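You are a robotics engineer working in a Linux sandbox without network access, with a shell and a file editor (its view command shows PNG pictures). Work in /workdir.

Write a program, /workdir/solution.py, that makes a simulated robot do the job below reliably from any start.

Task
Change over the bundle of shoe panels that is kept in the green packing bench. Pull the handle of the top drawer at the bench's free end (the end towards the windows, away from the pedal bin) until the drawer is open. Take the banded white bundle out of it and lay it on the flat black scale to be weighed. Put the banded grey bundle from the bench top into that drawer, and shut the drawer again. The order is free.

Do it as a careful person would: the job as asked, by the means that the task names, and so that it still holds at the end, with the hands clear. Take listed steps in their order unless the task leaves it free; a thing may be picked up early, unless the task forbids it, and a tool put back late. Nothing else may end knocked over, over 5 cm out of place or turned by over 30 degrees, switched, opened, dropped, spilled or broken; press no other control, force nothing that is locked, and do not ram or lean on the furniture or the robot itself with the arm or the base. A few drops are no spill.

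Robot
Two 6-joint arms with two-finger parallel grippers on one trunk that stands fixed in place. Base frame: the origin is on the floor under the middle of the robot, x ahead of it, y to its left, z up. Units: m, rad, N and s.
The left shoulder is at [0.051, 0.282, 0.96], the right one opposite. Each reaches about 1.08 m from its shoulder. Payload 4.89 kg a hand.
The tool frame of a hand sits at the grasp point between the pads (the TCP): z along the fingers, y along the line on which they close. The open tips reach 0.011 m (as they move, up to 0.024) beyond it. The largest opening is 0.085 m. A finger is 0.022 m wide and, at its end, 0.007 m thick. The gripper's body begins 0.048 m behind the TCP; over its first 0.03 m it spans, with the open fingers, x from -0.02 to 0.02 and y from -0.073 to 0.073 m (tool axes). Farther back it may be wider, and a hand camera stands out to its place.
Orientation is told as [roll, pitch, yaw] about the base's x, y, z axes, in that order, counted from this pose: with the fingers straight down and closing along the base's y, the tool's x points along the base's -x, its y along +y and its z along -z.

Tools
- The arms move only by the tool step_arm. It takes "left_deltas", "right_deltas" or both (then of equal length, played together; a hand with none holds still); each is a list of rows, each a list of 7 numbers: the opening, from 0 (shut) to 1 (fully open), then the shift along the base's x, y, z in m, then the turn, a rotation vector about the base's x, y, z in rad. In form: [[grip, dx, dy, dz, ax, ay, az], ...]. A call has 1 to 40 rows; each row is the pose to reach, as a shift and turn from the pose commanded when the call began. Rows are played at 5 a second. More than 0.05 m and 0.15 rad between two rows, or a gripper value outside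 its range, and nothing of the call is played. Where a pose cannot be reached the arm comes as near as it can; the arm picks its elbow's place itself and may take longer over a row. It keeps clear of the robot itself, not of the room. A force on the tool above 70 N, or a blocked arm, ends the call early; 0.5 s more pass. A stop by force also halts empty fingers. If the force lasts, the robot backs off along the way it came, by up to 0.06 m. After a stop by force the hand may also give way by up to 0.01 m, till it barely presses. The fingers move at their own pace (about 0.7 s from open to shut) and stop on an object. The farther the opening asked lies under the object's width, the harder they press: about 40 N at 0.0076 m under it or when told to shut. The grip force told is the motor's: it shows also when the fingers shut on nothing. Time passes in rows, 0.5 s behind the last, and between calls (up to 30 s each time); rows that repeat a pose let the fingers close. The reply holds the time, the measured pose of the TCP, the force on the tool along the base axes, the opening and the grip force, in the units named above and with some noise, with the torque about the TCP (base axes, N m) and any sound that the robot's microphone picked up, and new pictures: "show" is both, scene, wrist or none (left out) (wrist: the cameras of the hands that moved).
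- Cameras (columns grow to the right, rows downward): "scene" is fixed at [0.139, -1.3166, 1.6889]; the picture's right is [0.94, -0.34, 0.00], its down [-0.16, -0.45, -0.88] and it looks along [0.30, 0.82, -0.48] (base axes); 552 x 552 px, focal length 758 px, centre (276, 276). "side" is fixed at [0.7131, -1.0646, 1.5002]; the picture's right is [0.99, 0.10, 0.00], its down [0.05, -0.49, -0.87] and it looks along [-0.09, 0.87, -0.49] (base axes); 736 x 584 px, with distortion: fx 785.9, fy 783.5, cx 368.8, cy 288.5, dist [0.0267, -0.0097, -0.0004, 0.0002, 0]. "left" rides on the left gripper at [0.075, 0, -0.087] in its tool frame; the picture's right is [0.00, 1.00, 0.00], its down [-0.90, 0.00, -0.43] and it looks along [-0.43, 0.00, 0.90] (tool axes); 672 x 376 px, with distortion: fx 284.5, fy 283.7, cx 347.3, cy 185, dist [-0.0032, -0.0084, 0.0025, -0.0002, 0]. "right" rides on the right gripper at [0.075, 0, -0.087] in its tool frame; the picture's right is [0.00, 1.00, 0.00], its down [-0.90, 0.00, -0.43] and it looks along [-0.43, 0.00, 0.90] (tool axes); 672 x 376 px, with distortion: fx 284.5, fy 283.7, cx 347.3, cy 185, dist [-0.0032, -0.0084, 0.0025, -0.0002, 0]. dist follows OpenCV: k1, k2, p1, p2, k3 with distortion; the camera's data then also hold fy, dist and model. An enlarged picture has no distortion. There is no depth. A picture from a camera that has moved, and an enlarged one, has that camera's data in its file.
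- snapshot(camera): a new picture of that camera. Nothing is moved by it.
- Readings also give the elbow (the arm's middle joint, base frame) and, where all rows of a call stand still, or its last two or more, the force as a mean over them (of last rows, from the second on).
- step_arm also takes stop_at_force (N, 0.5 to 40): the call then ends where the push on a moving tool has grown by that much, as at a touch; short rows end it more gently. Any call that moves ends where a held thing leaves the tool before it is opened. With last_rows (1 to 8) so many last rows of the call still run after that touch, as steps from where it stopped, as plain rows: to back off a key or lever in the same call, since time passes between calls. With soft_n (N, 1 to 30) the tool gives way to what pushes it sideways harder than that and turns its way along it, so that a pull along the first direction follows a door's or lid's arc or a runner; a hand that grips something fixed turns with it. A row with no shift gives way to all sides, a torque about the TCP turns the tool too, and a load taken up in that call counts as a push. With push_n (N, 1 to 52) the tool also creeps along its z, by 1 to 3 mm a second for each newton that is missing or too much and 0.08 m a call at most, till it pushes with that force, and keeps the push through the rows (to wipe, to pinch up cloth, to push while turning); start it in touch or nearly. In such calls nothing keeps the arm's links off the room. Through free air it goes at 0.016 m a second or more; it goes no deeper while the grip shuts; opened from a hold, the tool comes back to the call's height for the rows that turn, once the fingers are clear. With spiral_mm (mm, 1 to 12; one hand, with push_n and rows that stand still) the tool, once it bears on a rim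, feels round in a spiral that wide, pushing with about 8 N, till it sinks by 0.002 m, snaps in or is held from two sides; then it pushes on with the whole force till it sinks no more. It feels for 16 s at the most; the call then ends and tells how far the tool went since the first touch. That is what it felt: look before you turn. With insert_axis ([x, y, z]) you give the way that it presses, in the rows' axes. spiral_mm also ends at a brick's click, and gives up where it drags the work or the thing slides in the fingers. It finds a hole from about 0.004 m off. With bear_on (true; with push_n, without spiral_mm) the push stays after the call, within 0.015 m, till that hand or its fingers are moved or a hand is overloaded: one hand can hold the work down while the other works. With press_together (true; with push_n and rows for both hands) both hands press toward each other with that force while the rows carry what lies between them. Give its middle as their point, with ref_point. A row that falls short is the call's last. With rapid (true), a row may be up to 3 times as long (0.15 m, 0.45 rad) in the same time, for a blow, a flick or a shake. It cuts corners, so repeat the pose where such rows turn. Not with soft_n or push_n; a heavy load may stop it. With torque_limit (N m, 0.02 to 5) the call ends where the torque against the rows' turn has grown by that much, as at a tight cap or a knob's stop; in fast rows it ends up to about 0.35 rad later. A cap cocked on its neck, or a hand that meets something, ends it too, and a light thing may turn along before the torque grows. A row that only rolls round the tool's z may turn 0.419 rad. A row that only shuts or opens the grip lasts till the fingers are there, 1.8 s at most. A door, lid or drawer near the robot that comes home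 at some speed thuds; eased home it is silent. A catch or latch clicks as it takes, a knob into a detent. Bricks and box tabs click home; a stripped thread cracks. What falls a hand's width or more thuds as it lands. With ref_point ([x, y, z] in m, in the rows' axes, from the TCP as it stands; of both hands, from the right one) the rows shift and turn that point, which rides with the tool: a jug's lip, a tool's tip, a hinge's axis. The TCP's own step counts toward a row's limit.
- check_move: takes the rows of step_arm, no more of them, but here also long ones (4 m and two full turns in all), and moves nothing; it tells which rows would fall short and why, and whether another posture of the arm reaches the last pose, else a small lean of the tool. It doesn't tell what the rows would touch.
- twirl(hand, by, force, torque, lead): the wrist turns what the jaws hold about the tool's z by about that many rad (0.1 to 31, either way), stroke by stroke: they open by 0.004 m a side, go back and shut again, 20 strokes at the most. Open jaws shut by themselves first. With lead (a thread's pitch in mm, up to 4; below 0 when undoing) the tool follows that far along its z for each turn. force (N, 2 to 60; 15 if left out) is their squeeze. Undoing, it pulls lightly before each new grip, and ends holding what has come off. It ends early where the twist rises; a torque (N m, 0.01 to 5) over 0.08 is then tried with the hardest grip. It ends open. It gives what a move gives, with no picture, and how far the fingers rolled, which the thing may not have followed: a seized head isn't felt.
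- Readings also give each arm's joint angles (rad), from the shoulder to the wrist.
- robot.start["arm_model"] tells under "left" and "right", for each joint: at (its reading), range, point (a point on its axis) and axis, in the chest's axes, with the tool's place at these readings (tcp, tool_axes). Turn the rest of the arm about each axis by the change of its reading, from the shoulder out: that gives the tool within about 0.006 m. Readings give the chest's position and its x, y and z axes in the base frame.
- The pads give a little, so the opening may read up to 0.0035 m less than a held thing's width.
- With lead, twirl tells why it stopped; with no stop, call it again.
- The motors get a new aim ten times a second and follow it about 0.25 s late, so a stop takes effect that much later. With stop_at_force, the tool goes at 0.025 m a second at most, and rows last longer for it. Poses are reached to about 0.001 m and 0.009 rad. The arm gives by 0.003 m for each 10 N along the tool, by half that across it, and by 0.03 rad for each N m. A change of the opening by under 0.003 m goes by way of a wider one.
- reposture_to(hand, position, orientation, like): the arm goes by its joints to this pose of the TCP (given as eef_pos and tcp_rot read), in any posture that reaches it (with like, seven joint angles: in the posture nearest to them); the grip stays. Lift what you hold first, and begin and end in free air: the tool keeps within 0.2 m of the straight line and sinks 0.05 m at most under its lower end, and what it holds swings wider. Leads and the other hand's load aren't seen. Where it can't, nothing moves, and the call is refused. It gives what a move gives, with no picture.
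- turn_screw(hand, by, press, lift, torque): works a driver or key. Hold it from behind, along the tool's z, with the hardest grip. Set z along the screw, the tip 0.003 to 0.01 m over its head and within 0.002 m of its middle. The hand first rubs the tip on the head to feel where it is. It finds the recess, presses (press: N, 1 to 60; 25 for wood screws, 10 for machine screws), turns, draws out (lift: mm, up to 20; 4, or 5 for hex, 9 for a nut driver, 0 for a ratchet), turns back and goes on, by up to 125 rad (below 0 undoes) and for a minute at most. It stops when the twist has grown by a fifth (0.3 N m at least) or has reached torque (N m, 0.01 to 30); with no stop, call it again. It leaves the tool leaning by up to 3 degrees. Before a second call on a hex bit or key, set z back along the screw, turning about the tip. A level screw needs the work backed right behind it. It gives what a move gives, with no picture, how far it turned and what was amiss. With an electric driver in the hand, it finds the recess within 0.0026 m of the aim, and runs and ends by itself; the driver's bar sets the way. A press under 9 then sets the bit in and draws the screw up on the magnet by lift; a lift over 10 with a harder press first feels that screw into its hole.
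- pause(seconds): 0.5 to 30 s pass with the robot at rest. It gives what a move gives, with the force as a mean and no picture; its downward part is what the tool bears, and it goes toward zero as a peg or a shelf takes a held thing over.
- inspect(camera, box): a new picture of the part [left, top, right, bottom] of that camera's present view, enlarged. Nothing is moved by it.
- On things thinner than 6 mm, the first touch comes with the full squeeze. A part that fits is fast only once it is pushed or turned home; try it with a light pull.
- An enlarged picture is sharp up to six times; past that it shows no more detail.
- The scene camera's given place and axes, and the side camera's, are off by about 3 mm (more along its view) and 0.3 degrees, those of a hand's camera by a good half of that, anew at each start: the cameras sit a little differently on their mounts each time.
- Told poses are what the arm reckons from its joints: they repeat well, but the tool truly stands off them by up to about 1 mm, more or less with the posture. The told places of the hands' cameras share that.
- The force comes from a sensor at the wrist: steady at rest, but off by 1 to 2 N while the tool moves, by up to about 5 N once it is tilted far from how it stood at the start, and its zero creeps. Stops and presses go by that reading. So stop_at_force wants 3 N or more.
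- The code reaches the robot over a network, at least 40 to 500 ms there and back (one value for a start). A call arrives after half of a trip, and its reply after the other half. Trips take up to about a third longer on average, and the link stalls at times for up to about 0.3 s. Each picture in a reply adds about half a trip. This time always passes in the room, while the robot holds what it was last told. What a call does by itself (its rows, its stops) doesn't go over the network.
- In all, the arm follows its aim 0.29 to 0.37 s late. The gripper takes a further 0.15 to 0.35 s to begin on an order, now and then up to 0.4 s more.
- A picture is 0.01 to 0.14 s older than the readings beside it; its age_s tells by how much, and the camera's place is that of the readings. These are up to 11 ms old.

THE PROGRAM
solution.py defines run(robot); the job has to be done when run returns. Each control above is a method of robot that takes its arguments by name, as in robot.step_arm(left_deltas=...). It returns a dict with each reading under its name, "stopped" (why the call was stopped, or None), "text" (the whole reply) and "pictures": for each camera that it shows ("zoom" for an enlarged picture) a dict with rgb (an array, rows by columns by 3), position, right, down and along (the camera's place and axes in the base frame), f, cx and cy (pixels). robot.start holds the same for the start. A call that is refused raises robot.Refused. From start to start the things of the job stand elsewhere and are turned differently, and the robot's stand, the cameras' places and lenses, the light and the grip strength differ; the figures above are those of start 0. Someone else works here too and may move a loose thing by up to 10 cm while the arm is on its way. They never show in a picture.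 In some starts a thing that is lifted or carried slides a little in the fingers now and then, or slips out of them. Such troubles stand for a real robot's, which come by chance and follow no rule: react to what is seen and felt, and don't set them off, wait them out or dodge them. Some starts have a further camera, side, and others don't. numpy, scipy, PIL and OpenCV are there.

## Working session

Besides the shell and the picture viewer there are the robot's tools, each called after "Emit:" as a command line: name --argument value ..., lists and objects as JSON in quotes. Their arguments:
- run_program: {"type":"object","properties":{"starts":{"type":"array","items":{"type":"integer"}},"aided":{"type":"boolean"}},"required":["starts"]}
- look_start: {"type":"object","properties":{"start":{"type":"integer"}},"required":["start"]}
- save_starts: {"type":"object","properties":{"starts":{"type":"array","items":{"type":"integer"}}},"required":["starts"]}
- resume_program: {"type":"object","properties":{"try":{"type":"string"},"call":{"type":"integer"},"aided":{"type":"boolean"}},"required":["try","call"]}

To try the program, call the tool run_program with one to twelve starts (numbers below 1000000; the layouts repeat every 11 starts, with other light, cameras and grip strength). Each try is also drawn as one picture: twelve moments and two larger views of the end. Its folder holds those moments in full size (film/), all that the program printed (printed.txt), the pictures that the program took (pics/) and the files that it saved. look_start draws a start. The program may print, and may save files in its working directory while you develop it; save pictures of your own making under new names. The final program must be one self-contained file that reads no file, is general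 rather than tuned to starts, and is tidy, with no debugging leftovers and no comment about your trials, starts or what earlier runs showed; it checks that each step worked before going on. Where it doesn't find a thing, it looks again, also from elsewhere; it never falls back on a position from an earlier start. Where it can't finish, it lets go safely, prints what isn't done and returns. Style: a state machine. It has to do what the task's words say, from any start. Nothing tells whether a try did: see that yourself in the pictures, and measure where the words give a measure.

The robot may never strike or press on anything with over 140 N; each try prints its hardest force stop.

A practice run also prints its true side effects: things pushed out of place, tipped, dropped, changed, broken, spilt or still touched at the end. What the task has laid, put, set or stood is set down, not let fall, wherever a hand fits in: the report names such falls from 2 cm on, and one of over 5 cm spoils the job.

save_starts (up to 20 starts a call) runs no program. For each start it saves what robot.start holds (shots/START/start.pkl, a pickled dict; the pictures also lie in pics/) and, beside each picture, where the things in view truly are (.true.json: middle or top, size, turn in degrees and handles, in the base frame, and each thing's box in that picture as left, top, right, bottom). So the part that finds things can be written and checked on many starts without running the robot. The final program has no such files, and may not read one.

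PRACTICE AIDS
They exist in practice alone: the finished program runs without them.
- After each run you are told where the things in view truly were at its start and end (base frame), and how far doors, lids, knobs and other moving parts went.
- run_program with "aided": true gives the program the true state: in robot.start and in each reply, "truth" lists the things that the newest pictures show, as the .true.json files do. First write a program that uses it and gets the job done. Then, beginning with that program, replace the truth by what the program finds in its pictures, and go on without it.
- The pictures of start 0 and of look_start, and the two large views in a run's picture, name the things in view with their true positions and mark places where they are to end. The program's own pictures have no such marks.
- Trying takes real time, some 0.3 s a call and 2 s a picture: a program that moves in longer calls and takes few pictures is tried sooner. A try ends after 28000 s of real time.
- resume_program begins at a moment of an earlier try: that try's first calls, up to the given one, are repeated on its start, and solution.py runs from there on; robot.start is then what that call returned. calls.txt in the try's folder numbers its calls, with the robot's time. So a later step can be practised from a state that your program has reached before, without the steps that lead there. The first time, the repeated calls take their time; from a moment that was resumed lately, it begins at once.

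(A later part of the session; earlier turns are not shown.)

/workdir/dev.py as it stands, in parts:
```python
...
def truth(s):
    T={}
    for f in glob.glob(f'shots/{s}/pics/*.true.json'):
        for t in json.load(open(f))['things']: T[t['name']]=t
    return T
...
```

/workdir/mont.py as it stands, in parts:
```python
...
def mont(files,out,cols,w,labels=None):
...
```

```bash
cd /workdir; cat src/e_job.py; cat src/z_dev.py; cat build.py
```

```text
# ---------------------------------------------------------------- the job

class GiveUp(Exception):
    pass


class Job:
    """The state machine: each state does one step, checks it and returns the next state."""

    MAX_VISITS = 10

    def __init__(self, robot):
        self.robot = robot
        self.left, self.right = Arm(robot, "left"), Arm(robot, "right")
        self.to_do = ["open", "white", "grey", "shut"]
        self.visits = Counter()
        self.overview = self.handle = self.shut_y = self.skew = self.scale = None
        self.bundles = {}
        self.grasp = self.hold = self.delivery = None
        self.set_down_gently = False

    def run(self):
        state = self.find_bench
        while state:
            key = (state.__name__, *self.to_do[:1])
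            self.attempt = self.visits[key]
            self.visits[key] += 1
            if self.attempt >= self.MAX_VISITS:
                raise GiveUp("the step '%s' kept failing" % state.__name__.replace("_", " "))
            state = state()

    # What is known.

    @property
    def opened(self):
        return self.shut_y - self.handle[1]

    @property
    def colour(self):
        return self.to_do[0]

    def surfaces(self):
        x, y, z = self.scale.p
        return {"drawer": Surface("drawer", DRAWER_FLOOR_Z, DRAWER_X, (DRAWER_FRONT_Y[1] - self.opened, 0.06)),
                "top": Surface("top", TOP_Z, (0, 0.5), (0, 0.33)),
                "scale": Surface("scale", z, (x - 0.1, x + 0.1), (y - 0.11, y + 0.11))}

    def goal(self):
        if self.colour == "white":
            return self.scale.outer(PAN_OFFSET * Y)
        return self.drawer_middle()

    def open_place(self, bundle):
        return self.drawer_middle() if bundle.surface.name == "drawer" else bundle.pose.p

    def drawer_middle(self):
        return np.array([np.mean(DRAWER_X), (DRAWER_FRONT_Y[1] - self.opened) / 2, DRAWER_FLOOR_Z])

    def planner(self):
        boxes = bench_boxes(self.opened)
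        boxes.append(Box(self.scale.shifted(-SCALE_SIZE[2] / 2 * UP), SCALE_SIZE / 2))
        boxes.append(Box(self.right.pose.backed(0.14), np.array([0.08, 0.09, 0.17])))
        for colour, bundle in self.bundles.items():
            if colour != self.colour:
                boxes.append(Box(bundle.pose, bundle_corners(colour).max(0)))
        return Planner(self.left, boxes)

    # Looking.

    def travel(self, arm, pose):
        """Takes an empty hand to a pose in free air, by way of the travel height."""
        way = [pose] if arm.pose.p[2] > TRAVEL_Z - 0.01 else [arm.pose.at_height(TRAVEL_Z), pose]
        return arm.move(way) or arm.move([pose], CAREFUL)

    def elsewhere(self):
        """A shift of the viewpoint that differs from attempt to attempt."""
        return min(self.attempt, 1) * 0.04 * turn(2.4 * self.attempt * UP) @ X

    def view_top(self):
        self.travel(self.left, camera_pose([0.1, -0.06, 1.2] + self.elsewhere(), np.pi / 2, 0.2))
        return self.left.look()

    def view_drawer(self):
        self.travel(self.left, camera_pose([0.21, 0.07 - self.opened, 1.08] + self.elsewhere() * X, np.pi / 2, 0))
        return self.left.look()

    def view_from_side(self):
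        view = self.right.look()
        view.hide(self.left.pose, hand_balls(self.left.width))
        return view

    def use_frame(self, frame):
        self.left.frame = self.right.frame = frame

    # States.

    def find_bench(self):
        self.use_frame(BASE)
        pictures = self.robot.start["pictures"]
        if self.attempt:
            self.travel(self.left, camera_pose([0.42, 0.25, 1.28] + 2 * self.elsewhere(), 0, 0.1))
            pictures = {camera: self.robot.snapshot(camera=camera)["pictures"][camera] for camera in pictures}
        cameras = ["left"] if self.attempt % 2 else pictures
        corner = find_corner([View(pictures[camera], BASE) for camera in cameras])
        if corner is None:
            return self.find_bench
        self.use_frame(corner)
        self.overview = self.view_top()
        frame = refine_corner(self.overview)
        if frame is None:
            return self.find_bench
        self.use_frame(frame)
        self.overview.reframe(frame)
        return self.survey_top

    def survey_top(self):
        view = self.view_top() if self.attempt else self.overview
        self.scale = find_scale(view)
        grey = find_flat_bundle(view, "grey", Surface("top", TOP_Z, (0, 0.5), (0, 0.33)))
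        if grey:
            self.bundles["grey"] = grey
        return self.find_handle if self.scale else self.survey_top

    def find_handle(self):
        front = np.array([np.mean(DRAWER_X), DRAWER_FRONT_Y[0] - HANDLE_STANDOFF, (DRAWER_FLOOR_Z + DRAWER_FRONT_Z) / 2])
        for self.skew in (0.25, 0.35, 0.45, 0.53, 0.6):
            pose = handle_pose(front, self.skew)
            pulled = pose.shifted(-(DRAWER_TRAVEL + 0.015) * Y)
            above = pose.backed(0.1).at_height(TRAVEL_Z)
            if self.right.can_reach([above, pose.backed(0.1), pose, pulled, pulled.backed(0.045)]):
                break
        before = pose.backed(0.09).shifted(self.elsewhere() * X)
        if not self.right.move([above, before] if self.right.pose.p[2] > TOP_Z else [before]):
            return self.find_handle
        self.handle = find_handle([self.overview, self.right.look()], front, (0.05, 0.006, 0.024))
        if self.handle is None:
            return self.find_handle
        self.shut_y = self.handle[1]
        return self.grip_handle

    def return_to_handle(self):
        before = handle_pose(self.handle, self.skew).backed(0.045 if self.opened > 0.1 else 0.09)
        if self.right.pose.p[2] > TOP_Z:
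            self.travel(self.right, before.at_height(TRAVEL_Z))
        if not self.right.move([before], CARRYING):
            return self.return_to_handle
        view = self.right.look()
        seen = find_handle([view], self.handle, (0, 0.03 * (1 + self.attempt), 0))
        if seen is None:
            return self.return_to_handle
        if norm(seen - self.handle) > 0.007:
            self.handle = seen
        return self.grip_handle

    def grip_handle(self):
        pose = handle_pose(self.handle, self.skew)
        self.right.set_width(0.03)
        self.right.move([pose.backed(0.035)], CAREFUL)
        if not self.right.move([pose], CAREFUL, stop_at_force=5):
            self.right.move([self.right.pose.backed(0.005)], CAREFUL)
        if norm(self.right.pose.p - pose.p) < 0.012:
            self.right.set_width(0)
            if self.on_handle():
                return self.pull_drawer if self.to_do[0] == "open" else self.push_drawer
        self.leave_handle()
        return self.return_to_handle

    def on_handle(self):
        return abs(self.right.width - HANDLE_THICKNESS) < 0.005

    def leave_handle(self):
        self.right.set_width(0.03)
        return self.right.move([self.right.pose.backed(0.045)], CAREFUL)

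    def slide_drawer(self, opened, speed, **options):
        """Moves the gripped drawer towards this opening; tells whether it got there."""
        start = self.right.pose
        arrived = self.right.move([start.shifted((self.opened - opened) * Y)], speed, **options)
        self.handle = self.handle + self.right.pose.p - start.p
        return arrived

    def pull_drawer(self):
        if self.slide_drawer(DRAWER_TRAVEL - 0.025, 0.08, soft_n=10) or self.on_handle():
            self.slide_drawer(DRAWER_TRAVEL - 0.002, CREEPING, stop_at_force=12)
        if not self.leave_handle() or self.opened < 0.9 * DRAWER_TRAVEL:
            return self.return_to_handle
        self.to_do.pop(0)
        return self.take_watch

    def take_watch(self):
        arrived = self.travel(self.right, camera_pose([0.56, -0.36, 1.2], 2.35, 0.42))
        return self.find_bundle if arrived else self.take_watch

    def find_bundle(self):
        known = self.bundles.get(self.colour)
        in_drawer = known.pose.p[1] < 0 if known else self.colour == "white"
        for drawer in (in_drawer, not in_drawer):
            view = self.view_drawer() if drawer else self.view_top()
            if not drawer:
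                self.scale = find_scale(view) or self.scale
            found = [find_flat_bundle(view, self.colour, self.surfaces()[name])
                     for name in (["drawer"] if drawer else ["scale", "top"])]
            found = [bundle for bundle in found if bundle and self.support(bundle.pose.p) == bundle.surface.name]
            if found:
                self.bundles[self.colour] = found[0]
                return self.judge_bundle
        return self.find_bundle

    def support(self, point):
        if point[2] < TOP_Z:
            return "drawer"
        return "scale" if np.all(abs(self.scale.inner(point)[:2]) < SCALE_SIZE[:2] / 2) else "top"

    def judge_bundle(self):
        bundle = self.bundles[self.colour]
        off = norm((bundle.pose.p - self.goal())[:2])
        if self.set_down_gently and off < (0.025 if self.colour == "white" else 0.1):
            self.set_down_gently = False
            self.to_do.pop(0)
            return self.clear_drawer if self.to_do[0] == "shut" else self.find_bundle
        self.set_down_gently = False
        return self.reach_bundle

    def reach_bundle(self):
        bundle = self.bundles[self.colour]
        grasp = self.planner().grasp(bundle, self.goal())
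        cramped = grasp is None or grasp.cost > 3
        if cramped and norm((self.open_place(bundle) - bundle.pose.p)[:2]) > 0.025:
            return self.drag_bundle
        if grasp is None:
            return self.find_bundle
        self.grasp = grasp
        if not (self.travel(self.left, grasp.way_in[0]) and self.left.move(grasp.way_in[1:], 0.07)):
            return self.withdraw
        seen = find_flat_bundle(self.left.look(), self.colour, bundle.surface)
        if seen is None or norm(seen.pose.p - bundle.pose.p) > 0.014 or norm(turn_between(bundle.pose.R, seen.pose.R)) > 0.12:
            return self.withdraw
        correction = seen.pose.times(bundle.pose.inverse())
        self.bundles[self.colour] = seen
        self.grasp = grasp._replace(pose=correction.times(grasp.pose),
                                    way_in=grasp.way_in[:-1] + [correction.times(grasp.way_in[-1])],
                                    way_out=[correction.times(pose) for pose in grasp.way_out])
        return self.grip_bundle

    def drag_bundle(self):
        bundle = self.bundles[self.colour]
        drag = self.planner().drag(bundle, self.open_place(bundle))
        if drag is None:
            return self.find_bundle
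        self.left.set_width(DRAG_WIDTH)
        if not (self.travel(self.left, drag.way_in[0]) and self.left.move(drag.way_in[1:], 0.07)):
            return self.withdraw
        self.left.look()
        if not self.left.move([drag.pose.shifted(-0.012 * UP)], CREEPING, stop_at_force=5):
            self.left.move([self.left.pose] * 2, push_n=9)
            self.left.move([self.left.pose.shifted(drag.way_out[0].p - drag.pose.p)], 0.035, push_n=9)
        self.left.move([self.left.pose.shifted(0.025 * UP)], CAREFUL)
        return self.withdraw

    def withdraw(self):
        """Opens the left hand and takes it up into free air."""
        self.left.set_width(MAX_WIDTH)
        self.hold = None
        if self.left.pose.p[2] < TRAVEL_Z - 0.01:
            floor = self.surfaces()[self.support(self.left.pose.p)].z
            _, way = self.planner().way_off(self.left.pose, floor)
            way = way or [self.left.pose.backed(0.06)]
            if self.left.move(way[:1], CAREFUL):
                self.left.move(way[1:], CARRYING)
        return self.find_bundle

    def holding(self):
        return 0.04 < self.left.width < 0.082

    def grip_bundle(self):
        if not self.left.move([self.grasp.way_in[-1], self.grasp.pose], CAREFUL, stop_at_force=5):
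            return self.withdraw
        self.left.set_width(0)
        if not self.holding():
            return self.withdraw
        self.hold = self.left.pose.inverse().times(self.bundles[self.colour].pose)
        self.left.look()
        return self.lift_bundle

    def carried(self):
        self.bundles[self.colour] = self.bundles[self.colour]._replace(pose=self.left.pose.times(self.hold))
        return self.bundles[self.colour]

    def lift_bundle(self):
        self.left.move(self.grasp.way_out, 0.07)
        self.carried()
        return self.carry_bundle if self.holding() else self.withdraw

    def carry_bundle(self):
        self.left.look()
        if self.colour == "white":
            self.scale = find_scale(self.view_from_side()) or self.scale
        self.delivery = self.planner().delivery(self.left.pose, self.carried(), self.goal())
        if self.delivery is None:
            raise GiveUp("there is no clear way for the %s bundle" % self.colour)
        arrived = self.left.move(self.delivery.way, CARRYING)
        self.carried()
        if not self.holding():
            return self.withdraw
        return self.set_bundle_down if arrived else self.carry_bundle

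    def set_bundle_down(self):
        self.left.look()
        self.view_from_side()
        self.left.move([self.delivery.pose.shifted(-0.01 * UP)], CREEPING, stop_at_force=4)
        self.carried()
        self.set_down_gently = self.holding()
        return self.withdraw

    def clear_drawer(self):
        self.travel(self.left, camera_pose([0.1, -0.06, 1.2], np.pi / 2, 0.2))
        return self.return_to_handle

    def push_drawer(self):
        if self.slide_drawer(0.02, 0.06, soft_n=10) or self.on_handle():
            self.slide_drawer(-0.006, 0.007, stop_at_force=12)
        self.leave_handle()
        if self.opened > 0.003:
            return self.return_to_handle
        self.to_do.pop(0)
        self.right.move([self.right.pose.backed(0.08)])
        return None


def run(robot):
    job = Job(robot)
    try:
        job.run()
    except GiveUp as reason:
        print("Not done:", job.to_do, reason)


import pickle as _pk, time as _tm, traceback as _tb
_run = run
class _Proxy:
    def __init__(s, r):
        s.r = r; s.start = r.start; s.Refused = r.Refused; s.log = []; s.state = ''; s.f = open('log.txt', 'w'); s.n = 0; s.job = None; s.t = _tm.process_time(); s.T = {}
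    def __getattr__(s, name):
        def call(**kw):
            cpu = _tm.process_time() - s.t
            r = getattr(s.r, name)(**kw); s.n += 1; j = s.job; F = j.left.frame
            line = f'{s.n} {s.state} {name}' + (f' cpu={cpu:.1f}' if cpu > .5 else '')
            if name == 'step_arm':
                h = 'left' if 'left_deltas' in kw else 'right'
                line += f" {h[0]} t={r['clock']} p={F.inner(r[h+'_eef_pos']).round(3).tolist()} F={r[h+'_wrist_force']} w={r[h+'_width']} {r.get('heard','')} {(r['stopped'] or '')[:75]}"
                if r.get('heard') or (r['stopped'] and 'as was asked' not in r['stopped']): print(line)
            if name == 'check_move': line += r['text'][:90]
            if name == 'snapshot':
                line += ' ' + kw['camera'] + f' #{len(s.log)}'
                s.log.append(dict(n=s.n, state=s.state, cam=kw['camera'], pic=r['pictures'][kw['camera']], truth=r.get('truth'), frame=tuple(F), left=tuple(j.left.pose), right=tuple(j.right.pose), lw=j.left.width, rw=j.right.width, todo=list(j.to_do), hold=j.hold and tuple(j.hold)))
                for t in r.get('truth') or []:
                    if 'bundle' in t['name'] or t['name'] == 'kitchen scale':
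                        d = f" | {t['name'].split()[1]} {F.inner(t['centre']).round(3).tolist()} y{t['yaw']+45} t{t['tilt']}"
                        if s.T.get(t['name']) != d: line += d
                        s.T[t['name']] = d
            s.f.write(line + '\n'); s.f.flush(); s.t = _tm.process_time()
            return r
        return call
def run(robot):
    P = _Proxy(robot); seq = []
    init = Job.__init__
    def _init(self, r): init(self, r); P.job = self
    Job.__init__ = _init
    import functools
    def wrap(name):
        f = getattr(Job, name)
        @functools.wraps(f)
        def g(self):
            P.state = name; seq.append(name)
            out = (_HOOK(self, name, f) if '_HOOK' in globals() else f(self))
            if name in ('find_bundle', 'reach_bundle') and self.bundles.get(self.to_do[0]):
                b = self.bundles[self.to_do[0]]
                P.f.write(f"   est {b.colour} {b.surface.name} {b.pose.p.round(3).tolist()} y{np.degrees(np.arctan2(-b.pose.R[0,1], b.pose.R[1,1])):.0f} t{np.degrees(np.arccos(min(1,b.pose.R[2,2]))):.0f} s={b.score:.2f}" + (f" cost={self.grasp.cost:.1f} z={self.grasp.pose.R[:,2].round(2)} x={self.grasp.pose.R[:,0].round(2)} at={b.pose.inner(self.grasp.pose.p).round(3)}" if name == 'reach_bundle' and self.grasp else '') + '\n')
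            return out
        setattr(Job, name, g)
    for name in _STATES: wrap(name)
    try: _run(P)
    finally:
        _pk.dump(P.log, open('log.pkl', 'wb')); print(len(seq), 'states', {k: v for k, v in Counter(seq).items() if k in ('reach_bundle', 'grip_bundle', 'lift_bundle', 'grip_handle', 'find_bundle', 'carry_bundle','drag_bundle')})
import sys,re
s=''.join(open(f'src/{n}.py').read() for n in('a_head','b_see','c_move','d_plan','e_job'))
open('core.py','w').write(s)
if 'final' not in sys.argv:
    j=open('src/e_job.py').read()
    defs=set(re.findall(r'(?<!@property\n)    def (\w+)\(self\):',j))
    st=sorted(d for d in defs if re.search(r'self\.'+d+r'\b(?!\()',j))
    s+=open('src/z_dev.py').read()+f'_STATES={st}\n'
    for a in sys.argv[1:]: s+=open(a).read()
open('solution.py','w').write(s)
```

```bash
cd /workdir; cat dev.py ed.py mont.py t4.py; cut -c1-230 runs/006_start33/log.txt | sed -n 14,60p
```

```text
import pickle,json,glob,numpy as np,cv2,os
from PIL import Image
from mont import mont
def loadpic(png):
    d=json.load(open(png[:-4]+'.json'))
    p={k:(np.array(v,float) if isinstance(v,list) else v) for k,v in d.items()}
    p['rgb']=np.array(Image.open(png).convert('RGB'))
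    return p
def truth(s):
    T={}
    for f in glob.glob(f'shots/{s}/pics/*.true.json'):
        for t in json.load(open(f))['things']: T[t['name']]=t
    return T
def start(s): return pickle.load(open(f'shots/{s}/start.pkl','rb'))
def project(p,P):
    d=np.asarray(P,float)-p['position']
    z=d@p['along'];x=d@p['right']/z;y=d@p['down']/z
    if 'dist' in p:
        k1,k2,p1,p2,k3=p['dist'];r=x*x+y*y;g=1+k1*r+k2*r*r+k3*r**3
        x,y=x*g+2*p1*x*y+p2*(r+2*x*x),y*g+p1*(r+2*y*y)+2*p2*x*y
    return np.stack([p['f']*x+p['cx'],p.get('fy',p['f'])*y+p['cy']],-1)
def plane(p,o,a,b,ra,rb,res):
    A,B=np.meshgrid(np.arange(ra[0],ra[1],res),np.arange(rb[0],rb[1],res))
    uv=project(p,np.array(o)+A[...,None]*np.array(a)+B[...,None]*np.array(b)).astype(np.float32)
    return cv2.remap(p['rgb'],uv[...,0]-.5,uv[...,1]-.5,cv2.INTER_CUBIC)
def rep(f,*pairs):
    s=open(f).read()
    for a,b in zip(pairs[::2],pairs[1::2]):
        assert s.count(a)==1,(s.count(a),a)
        s=s.replace(a,b)
    open(f,'w').write(s)
def cut(f,a,b,new):
    s=open(f).read();i=s.index(a);j=s.index(b,i) if b else len(s)
    open(f,'w').write(s[:i]+new+s[j:])
import sys
from PIL import Image, ImageDraw
def mont(files,out,cols,w,labels=None):
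    ims=[Image.open(f).convert('RGB') if isinstance(f,str) else Image.fromarray(f) for f in files]
    ims=[i.resize((w,int(i.height*w/i.width)),Image.LANCZOS) for i in ims]
    h=max(i.height for i in ims)
    M=Image.new('RGB',(cols*w,h*((len(ims)+cols-1)//cols)))
    for k,i in enumerate(ims):
        l=labels[k] if labels else (files[k] if isinstance(files[k],str) else str(k))
        ImageDraw.Draw(i).text((3,3),str(l)[-40:],fill=(255,255,0))
        M.paste(i,((k%cols)*w,(k//cols)*h))
    M.save(out)
if __name__=='__main__':
    mont(sys.argv[4:],sys.argv[1],int(sys.argv[2]),int(sys.argv[3]))
from core import *
import dev,time,pickle,types
np.set_printoptions(precision=2,suppress=True,linewidth=200)
s2=2**-.5
def tf(T):
    H=np.array(T['left top drawer']['handles'][0]);return level_pose(H[0]-.212*s2,H[1]+.228*s2,0,-np.pi/4),H
def mkjob(s):
    D=dict((p[0],(p[1],{t['name']:t for t in p[2]})) for p in pickle.load(open(f'runs/004_start{s}/pics.pkl','rb')))
    F,H=tf(D['bench'][1]);T=D['drawer'][1];tp=lambda n:F.inverse().times(level_pose(*T[n]['centre'],np.radians(T[n]['yaw'])))
    j=Job(types.SimpleNamespace(start=dev.start(0)));j.use_frame(F);j.shut_y=-.008;j.handle=np.array([.22,-.336,.698]);j.scale=tp('kitchen scale').at_height(.818)
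    w=F.times(camera_pose([0.56, -0.36, 1.2], 2.35, 0.42));j.right.reading={'right_eef_pos':w.p,'right_tcp_rot':Rotation.from_matrix(w.R@FINGERS_DOWN).as_euler('xyz')}
    j.bundles={c:Bundle(c,tp(f'banded {c} bundle'),j.surfaces()[n],1) for c,n in(('white','drawer'),('grey','top'))}
    return j
if __name__=='__main__':
  bad=0
  for s in range(20):
    S=dev.start(s);F,H=tf(dev.truth(s));o=[]
    for cs in(('left',),('left','right','scene'),('left','right','scene','side')):
        k=find_corner([View(S['pictures'][c],BASE) for c in cs]);o.append('-' if k is None else int(1000*norm(k.p-F.p)))
    print(o,end=' ')
  print()
  for s in range(22,33):
    j=mkjob(s)
    for c in('white','grey'):
        j.to_do=[c];t=time.time();b=j.bundles[c];g=j.planner().grasp(b,j.goal())
        print(s,c,round(time.time()-t,1),g and (round(float(g.cost),1),'camup',round(float(g.pose.R[2,0]),2),round(float(b.pose.inner(g.pose.p)[1]),3),len(g.way_in),len(g.way_out),round(float(j.left.posture(g.pose).roll),1)),end='   ')
        j.bundles[c]=b._replace(pose=level_pose(*j.goal()+.024*UP,1.9))
    print()
14 pull_drawer step_arm r t=27.3 p=[0.249, -0.382, 0.718] F=[0.4, -0.2, 0.1] w=0.0304  
15 take_watch step_arm r t=33.6 p=[0.487, -0.286, 1.152] F=[-1.4, -0.6, 0.5] w=0.0304  
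16 find_bundle step_arm l t=35.8 p=[0.21, -0.183, 0.994] F=[0.1, 0.3, -0.2] w=0.0851  
17 find_bundle snapshot left #2 | white [0.116, -0.062, 0.656] y146.0 t0
   est white drawer [0.116, -0.064, 0.656] y146 t0 s=0.77
   est white drawer [0.116, -0.064, 0.656] y146 t0 s=0.77
18 drag_bundle step_arm cpu=1.2 l t=39.0 p=[0.21, -0.183, 0.994] F=[0.1, 0.3, 0.2] w=0.0195  
19 drag_bundle step_arm l t=43.8 p=[0.12, -0.067, 0.96] F=[0.2, 0.1, -0.1] w=0.0195  
20 drag_bundle step_arm l t=48.1 p=[0.12, -0.067, 0.724] F=[0.1, -0.3, 0.0] w=0.0195  
21 drag_bundle snapshot left #3
22 drag_bundle step_arm l t=50.9 p=[0.12, -0.067, 0.705] F=[-0.1, -0.1, 0.8] w=0.0195  stopped in row 11 (left hand): the force on the tool changed by as much as 
23 drag_bundle step_arm l t=52.4 p=[0.119, -0.067, 0.701] F=[-0.3, -1.2, 3.8] w=0.0195  
24 drag_bundle step_arm l t=57.0 p=[0.22, -0.139, 0.683] F=[-0.2, 0.2, -0.1] w=0.0195  
25 drag_bundle step_arm l t=58.5 p=[0.22, -0.139, 0.708] F=[0.3, -0.2, -0.3] w=0.0195  
26 withdraw step_arm l t=60.7 p=[0.22, -0.139, 0.708] F=[0.4, -0.1, -0.4] w=0.0851  
27 withdraw step_arm l t=63.0 p=[0.22, -0.139, 0.768] F=[0.5, -0.2, -0.6] w=0.0851  
28 withdraw step_arm l t=65.6 p=[0.22, -0.138, 0.96] F=[0.5, -0.3, -0.6] w=0.0851  
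29 find_bundle step_arm l t=70.5 p=[0.18, -0.183, 0.993] F=[0.8, 0.0, -0.1] w=0.0851  
30 find_bundle snapshot left #4 | white [0.187, -0.108, 0.666] y54.0 t90
   est white drawer [0.189, -0.109, 0.656] y147 t0 s=0.39
31 reach_bundle step_arm l t=73.1 p=[0.192, -0.104, 0.96] F=[-0.6, 0.0, -0.4] w=0.0851  
32 reach_bundle step_arm l t=77.5 p=[0.192, -0.104, 0.72] F=[-0.4, -0.1, 0.1] w=0.0851  
33 reach_bundle snapshot left #5
   est white drawer [0.189, -0.109, 0.656] y147 t0 s=0.39 cost=0.2 z=[ 0.16  0.25 -0.96] x=[-0.52 -0.8  -0.3 ] at=[-0.    -0.006  0.004]
34 withdraw step_arm l t=79.0 p=[0.192, -0.103, 0.72] F=[-0.4, -0.2, 0.7] w=0.0851  
35 withdraw step_arm l t=81.2 p=[0.192, -0.103, 0.78] F=[-0.5, 0.0, -0.5] w=0.0851  
36 withdraw step_arm l t=83.9 p=[0.192, -0.103, 0.96] F=[-0.4, -0.6, -0.5] w=0.0851  
37 find_bundle step_arm l t=85.9 p=[0.214, -0.183, 0.993] F=[0.3, 0.4, -0.4] w=0.0851  
38 find_bundle snapshot left #6
   est white drawer [0.187, -0.108, 0.656] y145 t0 s=0.47
39 reach_bundle step_arm l t=88.5 p=[0.191, -0.104, 0.961] F=[-0.6, -0.8, 0.1] w=0.0851  
40 reach_bundle step_arm l t=92.9 p=[0.191, -0.103, 0.72] F=[-0.2, -0.3, 0.2] w=0.0851  
41 reach_bundle snapshot left #7
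   est white drawer [0.19, -0.101, 0.656] y143 t0 s=0.36 cost=0.2 z=[ 0.18  0.24 -0.96] x=[-0.57 -0.77 -0.3 ] at=[-0.    -0.006  0.004]
42 grip_bundle step_arm l t=96.8 p=[0.194, -0.096, 0.66] F=[-0.6, -0.4, 0.4] w=0.0851  
43 grip_bundle step_arm l t=99.1 p=[0.194, -0.096, 0.663] F=[-0.6, 0.1, 6.7] w=0.0493  
44 grip_bundle snapshot left #8 | white [0.186, -0.107, 0.666] y52.0 t90
45 lift_bundle step_arm l t=103.4 p=[0.193, -0.096, 0.872] F=[-0.6, -0.4, -1.4] w=0.0493  
46 carry_bundle snapshot left #9 | white [0.185, -0.106, 0.875] y52.0 t90
47 carry_bundle snapshot right #10
48 carry_bundle step_arm l t=108.1 p=[0.297, 0.185, 0.879] F=[-0.6, -0.7, -0.6] w=0.0486  
49 set_bundle_down snapshot left #11 | white [0.289, 0.174, 0.882] y52.0 t90
50 set_bundle_down snapshot right #12
51 set_bundle_down step_arm l t=112.2 p=[0.298, 0.185, 0.849] F=[-0.4, -0.2, 1.2] w=0.0486  stopped in row 16 (left hand): the force on the tool changed by as much as 
52 withdraw step_arm l t=113.8 p=[0.297, 0.185, 0.849] F=[-0.3, -0.2, 0.6] w=0.0851  
53 withdraw step_arm l t=116.1 p=[0.287, 0.17, 0.909] F=[-0.3, -0.6, 0.2] w=0.0851  
54 withdraw step_arm l t=117.5 p=[0.286, 0.171, 0.959] F=[-0.5, -0.3, 0.0] w=0.0851  
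```

```bash
cd /workdir; cut -c1-230 runs/006_start34/log.txt | sed -n 16,66p
```

```text
16 take_watch step_arm r t=33.4 p=[0.487, -0.286, 1.151] F=[0.2, 0.4, -0.1] w=0.0303  
17 find_bundle step_arm l t=35.6 p=[0.21, -0.183, 0.992] F=[0.2, 0.2, 0.5] w=0.0852  
18 find_bundle snapshot left #2 | white [0.111, -0.208, 0.656] y155.0 t0
   est white drawer [0.113, -0.208, 0.656] y156 t0 s=0.63
   est white drawer [0.113, -0.208, 0.656] y156 t0 s=0.63
19 drag_bundle step_arm cpu=3.8 l t=41.8 p=[0.21, -0.183, 0.992] F=[0.5, -0.9, 0.4] w=0.0204  
20 drag_bundle step_arm l t=47.3 p=[0.124, -0.205, 0.964] F=[0.2, -1.1, 0.0] w=0.0204  
21 drag_bundle step_arm l t=48.7 p=[0.113, -0.208, 0.959] F=[-0.2, -0.5, 0.4] w=0.0204  
22 drag_bundle step_arm l t=53.0 p=[0.113, -0.208, 0.724] F=[-0.3, -0.3, 0.2] w=0.0204  
23 drag_bundle snapshot left #3
24 drag_bundle step_arm l t=56.0 p=[0.114, -0.208, 0.704] F=[-0.1, -0.3, 0.9] w=0.0204  stopped in row 12 (left hand): the force on the tool changed by as much as 
25 drag_bundle step_arm l t=57.5 p=[0.114, -0.208, 0.699] F=[-0.8, 0.4, 3.0] w=0.0204  
26 drag_bundle step_arm l t=62.1 p=[0.22, -0.14, 0.675] F=[-0.3, -0.4, 1.1] w=0.0204  
27 drag_bundle step_arm l t=63.6 p=[0.22, -0.14, 0.7] F=[0.3, -0.9, 0.0] w=0.0204  
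28 withdraw step_arm l t=66.0 p=[0.22, -0.14, 0.7] F=[0.4, -0.5, -0.7] w=0.0852  
29 withdraw step_arm l t=68.3 p=[0.22, -0.14, 0.76] F=[-0.6, -0.2, -0.4] w=0.0852  
30 withdraw step_arm l t=71.2 p=[0.221, -0.14, 0.96] F=[0.0, -0.3, -0.8] w=0.0852  
31 find_bundle step_arm l t=76.6 p=[0.185, -0.178, 0.989] F=[-0.2, -0.2, 0.5] w=0.0852  
32 find_bundle step_arm l t=78.1 p=[0.18, -0.183, 0.993] F=[0.1, -0.8, 0.0] w=0.0852  
33 find_bundle snapshot left #4 | white [0.12, -0.185, 0.656] y155.0 t0
   est white drawer [0.123, -0.185, 0.656] y156 t0 s=0.64
34 reach_bundle step_arm l t=80.5 p=[0.142, -0.14, 0.96] F=[-0.4, -2.2, 0.1] w=0.0852  
35 reach_bundle step_arm l t=84.9 p=[0.143, -0.14, 0.72] F=[-0.8, -2.2, -0.2] w=0.0852  
36 reach_bundle snapshot left #5
   est white drawer [0.124, -0.183, 0.656] y157 t0 s=0.63 cost=1.6 z=[-0.17 -0.4  -0.9 ] x=[-0.36 -0.83  0.43] at=[ 0.    -0.02   0.004]
37 grip_bundle step_arm l t=89.0 p=[0.132, -0.165, 0.66] F=[0.4, -1.9, -0.7] w=0.0852  
38 grip_bundle step_arm l t=91.5 p=[0.131, -0.164, 0.662] F=[-1.3, -2.1, 5.3] w=0.0435  
39 grip_bundle snapshot left #6 | white [0.121, -0.188, 0.656] y155.0 t0
40 lift_bundle step_arm l t=96.1 p=[0.132, -0.165, 0.874] F=[-0.1, -2.0, -1.8] w=0.0432  
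41 carry_bundle snapshot left #7 | white [0.121, -0.188, 0.868] y155.0 t0
42 carry_bundle snapshot right #8
43 carry_bundle step_arm l t=101.6 p=[0.281, 0.193, 0.878] F=[-1.0, -0.9, -3.8] w=0.0432  
44 set_bundle_down snapshot left #9 | white [0.296, 0.172, 0.872] y215.0 t0
45 set_bundle_down snapshot right #10
46 set_bundle_down step_arm l t=105.6 p=[0.281, 0.192, 0.848] F=[-0.2, -0.2, -2.5] w=0.0435  stopped in row 16 (left hand): the force on the tool changed by as much as 
47 withdraw step_arm l t=107.5 p=[0.281, 0.192, 0.848] F=[-0.4, -0.1, -2.5] w=0.0852  
48 withdraw step_arm l t=109.5 p=[0.281, 0.192, 0.908] F=[-0.6, -0.7, -2.6] w=0.0852  
49 withdraw step_arm l t=111.0 p=[0.281, 0.193, 0.96] F=[-1.0, -1.1, -2.5] w=0.0852  
50 find_bundle step_arm l t=113.4 p=[0.103, -0.009, 1.13] F=[-1.0, 0.4, 1.3] w=0.0852  
51 find_bundle snapshot left #11 | white [0.297, 0.172, 0.842] y216.0 t0
   est white scale [0.305, 0.173, 0.842] y-140 t0 s=0.42
52 reach_bundle step_arm cpu=0.6 l t=116.9 p=[0.289, 0.192, 0.959] F=[0.1, 0.6, -1.7] w=0.0852  
53 reach_bundle step_arm l t=118.5 p=[0.289, 0.192, 0.907] F=[-0.2, 0.1, -1.5] w=0.0852  
54 reach_bundle snapshot left #12
   est white scale [0.296, 0.176, 0.842] y-143 t0 s=0.42 cost=0.5 z=[ 0.18 -0.24 -0.96] x=[ 0.57 -0.76  0.3 ] at=[-0.    -0.006  0.004]
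55 grip_bundle step_arm l t=122.6 p=[0.292, 0.18, 0.847] F=[-0.1, 0.0, -1.8] w=0.0852  
56 grip_bundle step_arm l t=125.1 p=[0.293, 0.181, 0.85] F=[-0.5, -0.4, 6.2] w=0.0465  
57 grip_bundle snapshot left #13 | white [0.299, 0.173, 0.842] y216.0 t0
58 lift_bundle step_arm l t=126.8 p=[0.292, 0.18, 0.872] F=[0.2, -0.2, -2.2] w=0.0465  
59 carry_bundle snapshot left #14 | white [0.298, 0.172, 0.865] y216.0 t1
60 carry_bundle snapshot right #15
```

```bash
cd /workdir; python3 -c "
import dev,pickle
for s in range(11):
    T=dev.truth(s); print(s,[(n,t.get('size')) for n,t in T.items() if 'bundle' in n or 'scale' in n])
for s in (33,34,35,43):
    L=pickle.load(open(f'runs/006_start{s}/log.pkl','rb'))
    T={t['name']:t for l in L for t in l['truth'] or []}
    print(s,[(n,t.get('size')) for n,t in T.items() if 'bundle' in n ])
print(T['banded white bundle'])
"; grep -h "grip_bundle step_arm" runs/006*/log.txt | grep -v "w=0.085" | cut -c1-150; cut -c1-230 runs/006_start34/log.txt | sed -n 67,85p
```

```text
0 [('kitchen scale pan', [0.146, 0.14]), ('banded grey bundle', [0.076, 0.141, 0.058])]
1 [('kitchen scale pan', [0.146, 0.14]), ('banded grey bundle', [0.076, 0.141, 0.058])]
2 [('kitchen scale pan', [0.146, 0.14]), ('banded grey bundle', [0.076, 0.141, 0.058])]
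3 [('kitchen scale pan', [0.146, 0.14]), ('banded grey bundle', [0.076, 0.141, 0.058]), ('kitchen scale tare button', None)]
4 [('kitchen scale pan', [0.146, 0.14]), ('banded grey bundle', [0.076, 0.141, 0.058])]
5 [('kitchen scale pan', [0.146, 0.14]), ('banded grey bundle', [0.076, 0.141, 0.058]), ('kitchen scale tare button', None), ('kitchen scale', [0.17, 0.22, 0.018])]
6 [('kitchen scale pan', [0.146, 0.14]), ('banded grey bundle', [0.076, 0.141, 0.058]), ('kitchen scale tare button', None)]
7 [('kitchen scale pan', [0.146, 0.14]), ('banded grey bundle', [0.076, 0.141, 0.058]), ('kitchen scale', [0.17, 0.22, 0.018])]
8 [('kitchen scale pan', [0.146, 0.14]), ('banded grey bundle', [0.076, 0.141, 0.058]), ('kitchen scale tare button', None), ('kitchen scale', [0.17, 0.22, 0.018])]
9 [('kitchen scale pan', [0.146, 0.14]), ('banded grey bundle', [0.076, 0.141, 0.058])]
10 [('kitchen scale pan', [0.146, 0.14]), ('banded grey bundle', [0.076, 0.141, 0.058])]
33 [('banded grey bundle', [0.076, 0.141, 0.058]), ('banded white bundle', [0.076, 0.141, 0.048])]
34 [('banded grey bundle', [0.076, 0.141, 0.058]), ('banded white bundle', [0.076, 0.141, 0.048])]
35 [('banded grey bundle', [0.076, 0.141, 0.058]), ('banded white bundle', [0.076, 0.141, 0.048])]
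43 [('banded grey bundle', [0.076, 0.141, 0.058]), ('banded white bundle', [0.076, 0.141, 0.048])]
{'name': 'banded white bundle', 'centre': [0.969, 0.071, 0.842], 'size': [0.076, 0.141, 0.048], 'yaw': -107.0, 'tilt': 0, 'foot_top_z': [0.818, 0.866]}
43 grip_bundle step_arm l t=99.1 p=[0.194, -0.096, 0.663] F=[-0.6, 0.1, 6.7] w=0.0493  
38 grip_bundle step_arm l t=91.5 p=[0.131, -0.164, 0.662] F=[-1.3, -2.1, 5.3] w=0.0435  
56 grip_bundle step_arm l t=125.1 p=[0.293, 0.181, 0.85] F=[-0.5, -0.4, 6.2] w=0.0465  
74 grip_bundle step_arm l t=152.3 p=[0.292, 0.182, 0.848] F=[-2.8, 1.8, 4.4] w=0.0471  
92 grip_bundle step_arm l t=180.6 p=[0.292, 0.181, 0.846] F=[-0.3, 0.3, -2.8] w=0.0471  
109 grip_bundle step_arm l t=205.4 p=[0.289, 0.183, 0.846] F=[-0.2, -0.4, -1.2] w=0.0849  
110 grip_bundle step_arm l t=208.1 p=[0.289, 0.183, 0.846] F=[-0.7, 1.0, 1.0] w=0.0459  
127 grip_bundle step_arm l t=233.2 p=[0.29, 0.181, 0.846] F=[-1.0, 0.7, -1.5] w=0.0849  
128 grip_bundle step_arm l t=235.6 p=[0.29, 0.181, 0.847] F=[0.2, -0.9, -0.1] w=0.0459  
145 grip_bundle step_arm l t=261.0 p=[0.289, 0.181, 0.847] F=[-1.3, 0.2, -0.9] w=0.0849  
146 grip_bundle step_arm l t=263.5 p=[0.289, 0.181, 0.847] F=[-0.3, -0.2, -2.7] w=0.0468  
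163 grip_bundle step_arm l t=288.1 p=[0.29, 0.183, 0.846] F=[-0.1, 0.3, -2.0] w=0.0849  
164 grip_bundle step_arm l t=289.8 p=[0.29, 0.183, 0.845] F=[-1.0, -0.4, 0.2] w=0.0459  stopped in row 3 (left hand): the held thing left the tool; th
182 grip_bundle step_arm l t=320.3 p=[0.296, 0.174, 0.847] F=[-0.5, 0.5, -0.1] w=0.0477  
22 grip_bundle step_arm l t=51.6 p=[0.259, -0.123, 0.66] F=[-0.2, 0.4, 0.3] w=0.0464  
34 grip_bundle step_arm l t=83.3 p=[0.235, -0.139, 0.663] F=[-1.6, 1.2, 7.0] w=0.0475  
55 grip_bundle step_arm l t=124.5 p=[0.117, 0.109, 0.832] F=[-2.4, 0.4, 7.8] w=0.0467  
61 carry_bundle step_arm l t=128.9 p=[0.29, 0.182, 0.879] F=[0.2, -0.5, -3.0] w=0.0465  
62 set_bundle_down snapshot left #16 | white [0.296, 0.174, 0.872] y216.0 t0
63 set_bundle_down snapshot right #17
64 set_bundle_down step_arm l t=132.9 p=[0.29, 0.182, 0.849] F=[0.0, -0.6, -1.2] w=0.0465  stopped in row 16 (left hand): the force on the tool changed by as much as 
65 withdraw step_arm l t=134.8 p=[0.29, 0.182, 0.849] F=[-0.5, -1.0, -1.5] w=0.0852  
66 withdraw step_arm l t=137.0 p=[0.278, 0.197, 0.91] F=[0.1, -0.5, -3.0] w=0.0852  
67 withdraw step_arm l t=138.5 p=[0.278, 0.197, 0.96] F=[0.0, -0.8, -1.1] w=0.0852  
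68 find_bundle step_arm l t=140.7 p=[0.124, 0.062, 1.13] F=[-0.6, -0.2, 0.8] w=0.0852  
69 find_bundle snapshot left #18 | white [0.296, 0.174, 0.842] y216.0 t0
   est white scale [0.304, 0.174, 0.842] y-141 t0 s=0.46
70 reach_bundle step_arm cpu=0.6 l t=143.9 p=[0.283, 0.202, 0.959] F=[-0.2, -0.3, -3.6] w=0.0852  
71 reach_bundle step_arm l t=145.6 p=[0.281, 0.2, 0.906] F=[0.0, -0.9, -2.2] w=0.0852  
72 reach_bundle snapshot left #19
   est white scale [0.296, 0.176, 0.842] y-144 t0 s=0.45 cost=0.6 z=[ 0.26 -0.35 -0.9 ] x=[ 0.53 -0.73  0.43] at=[-0.    -0.006  0.004]
73 grip_bundle step_arm l t=149.8 p=[0.293, 0.181, 0.846] F=[-0.2, 0.0, -2.6] w=0.0852  
74 grip_bundle step_arm l t=152.3 p=[0.292, 0.182, 0.848] F=[-2.8, 1.8, 4.4] w=0.0471  
75 grip_bundle snapshot left #20 | white [0.298, 0.174, 0.842] y216.0 t0
76 lift_bundle step_arm l t=154.1 p=[0.292, 0.181, 0.873] F=[0.7, -0.3, -4.1] w=0.0468  
77 carry_bundle snapshot left #21 | white [0.298, 0.173, 0.867] y216.0 t1
```

```bash
cd /workdir; cut -c1-230 runs/006_start35/log.txt | sed -n 16,52p; grep -n "drag_bundle" runs/006_start43/log.txt | cut -c1-200
```

```text
16 find_bundle step_arm l t=37.0 p=[0.21, -0.184, 0.993] F=[0.1, 0.8, 0.3] w=0.0852  
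17 find_bundle snapshot left #2 | white [0.254, -0.117, 0.656] y60.0 t0
   est white drawer [0.252, -0.119, 0.656] y60 t0 s=0.77
18 reach_bundle step_arm l t=40.1 p=[0.257, -0.122, 0.96] F=[0.0, 0.7, 0.1] w=0.0852  
19 reach_bundle step_arm l t=44.6 p=[0.258, -0.121, 0.721] F=[0.4, 0.2, 0.7] w=0.0852  
20 reach_bundle snapshot left #3
   est white drawer [0.255, -0.12, 0.656] y61 t0 s=0.77 cost=0.5 z=[-0.13  0.07 -0.99] x=[ 0.86 -0.49 -0.15] at=[ 0.    -0.006  0.004]
21 grip_bundle step_arm l t=48.5 p=[0.259, -0.123, 0.659] F=[0.1, 0.2, 0.6] w=0.0852  
22 grip_bundle step_arm l t=51.6 p=[0.259, -0.123, 0.66] F=[-0.2, 0.4, 0.3] w=0.0464  
23 grip_bundle snapshot left #4 | white [0.253, -0.12, 0.656] y60.0 t0
24 lift_bundle step_arm l t=56.3 p=[0.261, -0.123, 0.876] F=[0.2, 0.6, -1.4] w=0.0464  
25 carry_bundle snapshot left #5 | white [0.254, -0.118, 0.872] y60.0 t1
26 carry_bundle snapshot right #6
27 carry_bundle step_arm l t=62.3 p=[0.292, 0.177, 0.876] F=[-0.5, 0.2, -0.6] w=0.0464  
28 set_bundle_down snapshot left #7 | white [0.299, 0.181, 0.872] y-60.0 t0
29 set_bundle_down snapshot right #8
30 set_bundle_down step_arm l t=66.3 p=[0.292, 0.177, 0.846] F=[0.0, 0.4, 1.1] w=0.0464  stopped in row 16 (left hand): the force on the tool changed by as much as 
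31 withdraw step_arm l t=68.2 p=[0.292, 0.177, 0.846] F=[-0.4, 0.5, 0.3] w=0.0852  
32 withdraw step_arm l t=70.5 p=[0.284, 0.172, 0.906] F=[0.1, 0.5, 0.2] w=0.0852  
33 withdraw step_arm l t=72.0 p=[0.284, 0.173, 0.96] F=[-0.3, 0.4, 0.4] w=0.0852  
34 find_bundle step_arm l t=74.7 p=[0.071, 0.057, 1.129] F=[0.0, 0.2, -0.3] w=0.0852  
35 find_bundle snapshot left #9 | white [0.299, 0.181, 0.842] y-61.0 t0
   est white scale [0.296, 0.18, 0.842] y-59 t0 s=0.52
36 find_bundle step_arm l t=76.1 p=[0.1, 0.031, 1.13] F=[-0.3, 0.5, 0.0] w=0.0852  
37 find_bundle snapshot left #10
   est grey scale [0.291, 0.172, 0.847] y-59 t0 s=0.61
   est grey scale [0.291, 0.172, 0.847] y-59 t0 s=0.61 cost=0.5 z=[-0.13  0.07 -0.99] x=[ 0.86 -0.49 -0.15] at=[ 0.238 -0.177 -0.187]
38 find_bundle step_arm l t=77.6 p=[0.071, 0.058, 1.129] F=[-0.1, 0.2, 0.1] w=0.0852  
39 find_bundle snapshot left #11
   est grey top [0.14, 0.11, 0.829] y170 t0 s=0.79
40 reach_bundle step_arm l t=79.8 p=[0.141, 0.116, 0.96] F=[-0.1, 0.3, 0.4] w=0.0852  
41 reach_bundle step_arm l t=82.0 p=[0.141, 0.116, 0.889] F=[0.0, 0.7, 0.2] w=0.0852  
42 reach_bundle snapshot left #12 | grey [0.164, 0.172, 0.829] y164.0 t0
   est grey top [0.14, 0.11, 0.829] y170 t0 s=0.79 cost=0.2 z=[ 0.  0. -1.] x=[-0.17 -0.99  0.  ] at=[ 0.    -0.006  0.   ]
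43 withdraw step_arm l t=83.5 p=[0.141, 0.116, 0.889] F=[-0.2, 0.7, 0.4] w=0.0852  
44 withdraw step_arm l t=85.8 p=[0.141, 0.116, 0.949] F=[0.4, 0.3, -0.1] w=0.0852  
45 withdraw step_arm l t=86.9 p=[0.142, 0.116, 0.96] F=[-0.2, 0.2, 0.2] w=0.0852  
19:17 drag_bundle step_arm cpu=0.5 l t=39.7 p=[0.21, -0.183, 0.993] F=[-0.1, 0.0, 0.3] w=0.0201  
20:18 drag_bundle step_arm l t=43.5 p=[0.256, -0.11, 0.96] F=[0.0, -0.4, 0.2] w=0.0201  
21:19 drag_bundle step_arm l t=48.5 p=[0.281, -0.11, 0.724] F=[0.0, -0.2, 0.6] w=0.0201  
22:20 drag_bundle snapshot left #3
23:21 drag_bundle step_arm l t=51.4 p=[0.28, -0.109, 0.703] F=[-0.4, 0.4, 1.4] w=0.0201  stopped in row 11 (left hand): the force on the tool changed by as much as 
24:22 drag_bundle step_arm l t=53.0 p=[0.28, -0.11, 0.698] F=[-0.7, 0.9, 3.1] w=0.0201  
25:23 drag_bundle step_arm l t=56.0 p=[0.221, -0.138, 0.695] F=[3.9, -2.4, 8.1] w=0.0201  
26:24 drag_bundle step_arm l t=57.5 p=[0.219, -0.139, 0.717] F=[0.2, -0.3, -0.3] w=0.0201  
```

```bash
cd /workdir; cat > lp.py <<'E'
import sys,pickle
from mont import mont
# lp.py cols width run:idx,idx ...
ims=[];lab=[]
for a in sys.argv[3:]:
    r,ii=a.split(':');L=pickle.load(open(f'runs/{r}/log.pkl','rb'))
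    for i in map(int,ii.split(',')): ims.append(L[i]['pic']['rgb']);lab.append(f"{r} #{i} {L[i]['state']}")
mont(ims,'v/a.png',int(sys.argv[1]),int(sys.argv[2]),lab)
E
python3 lp.py 2 672 006_start35:3,4,5,7,12,13 006_start33:4,5
```

```text
(no output)
```

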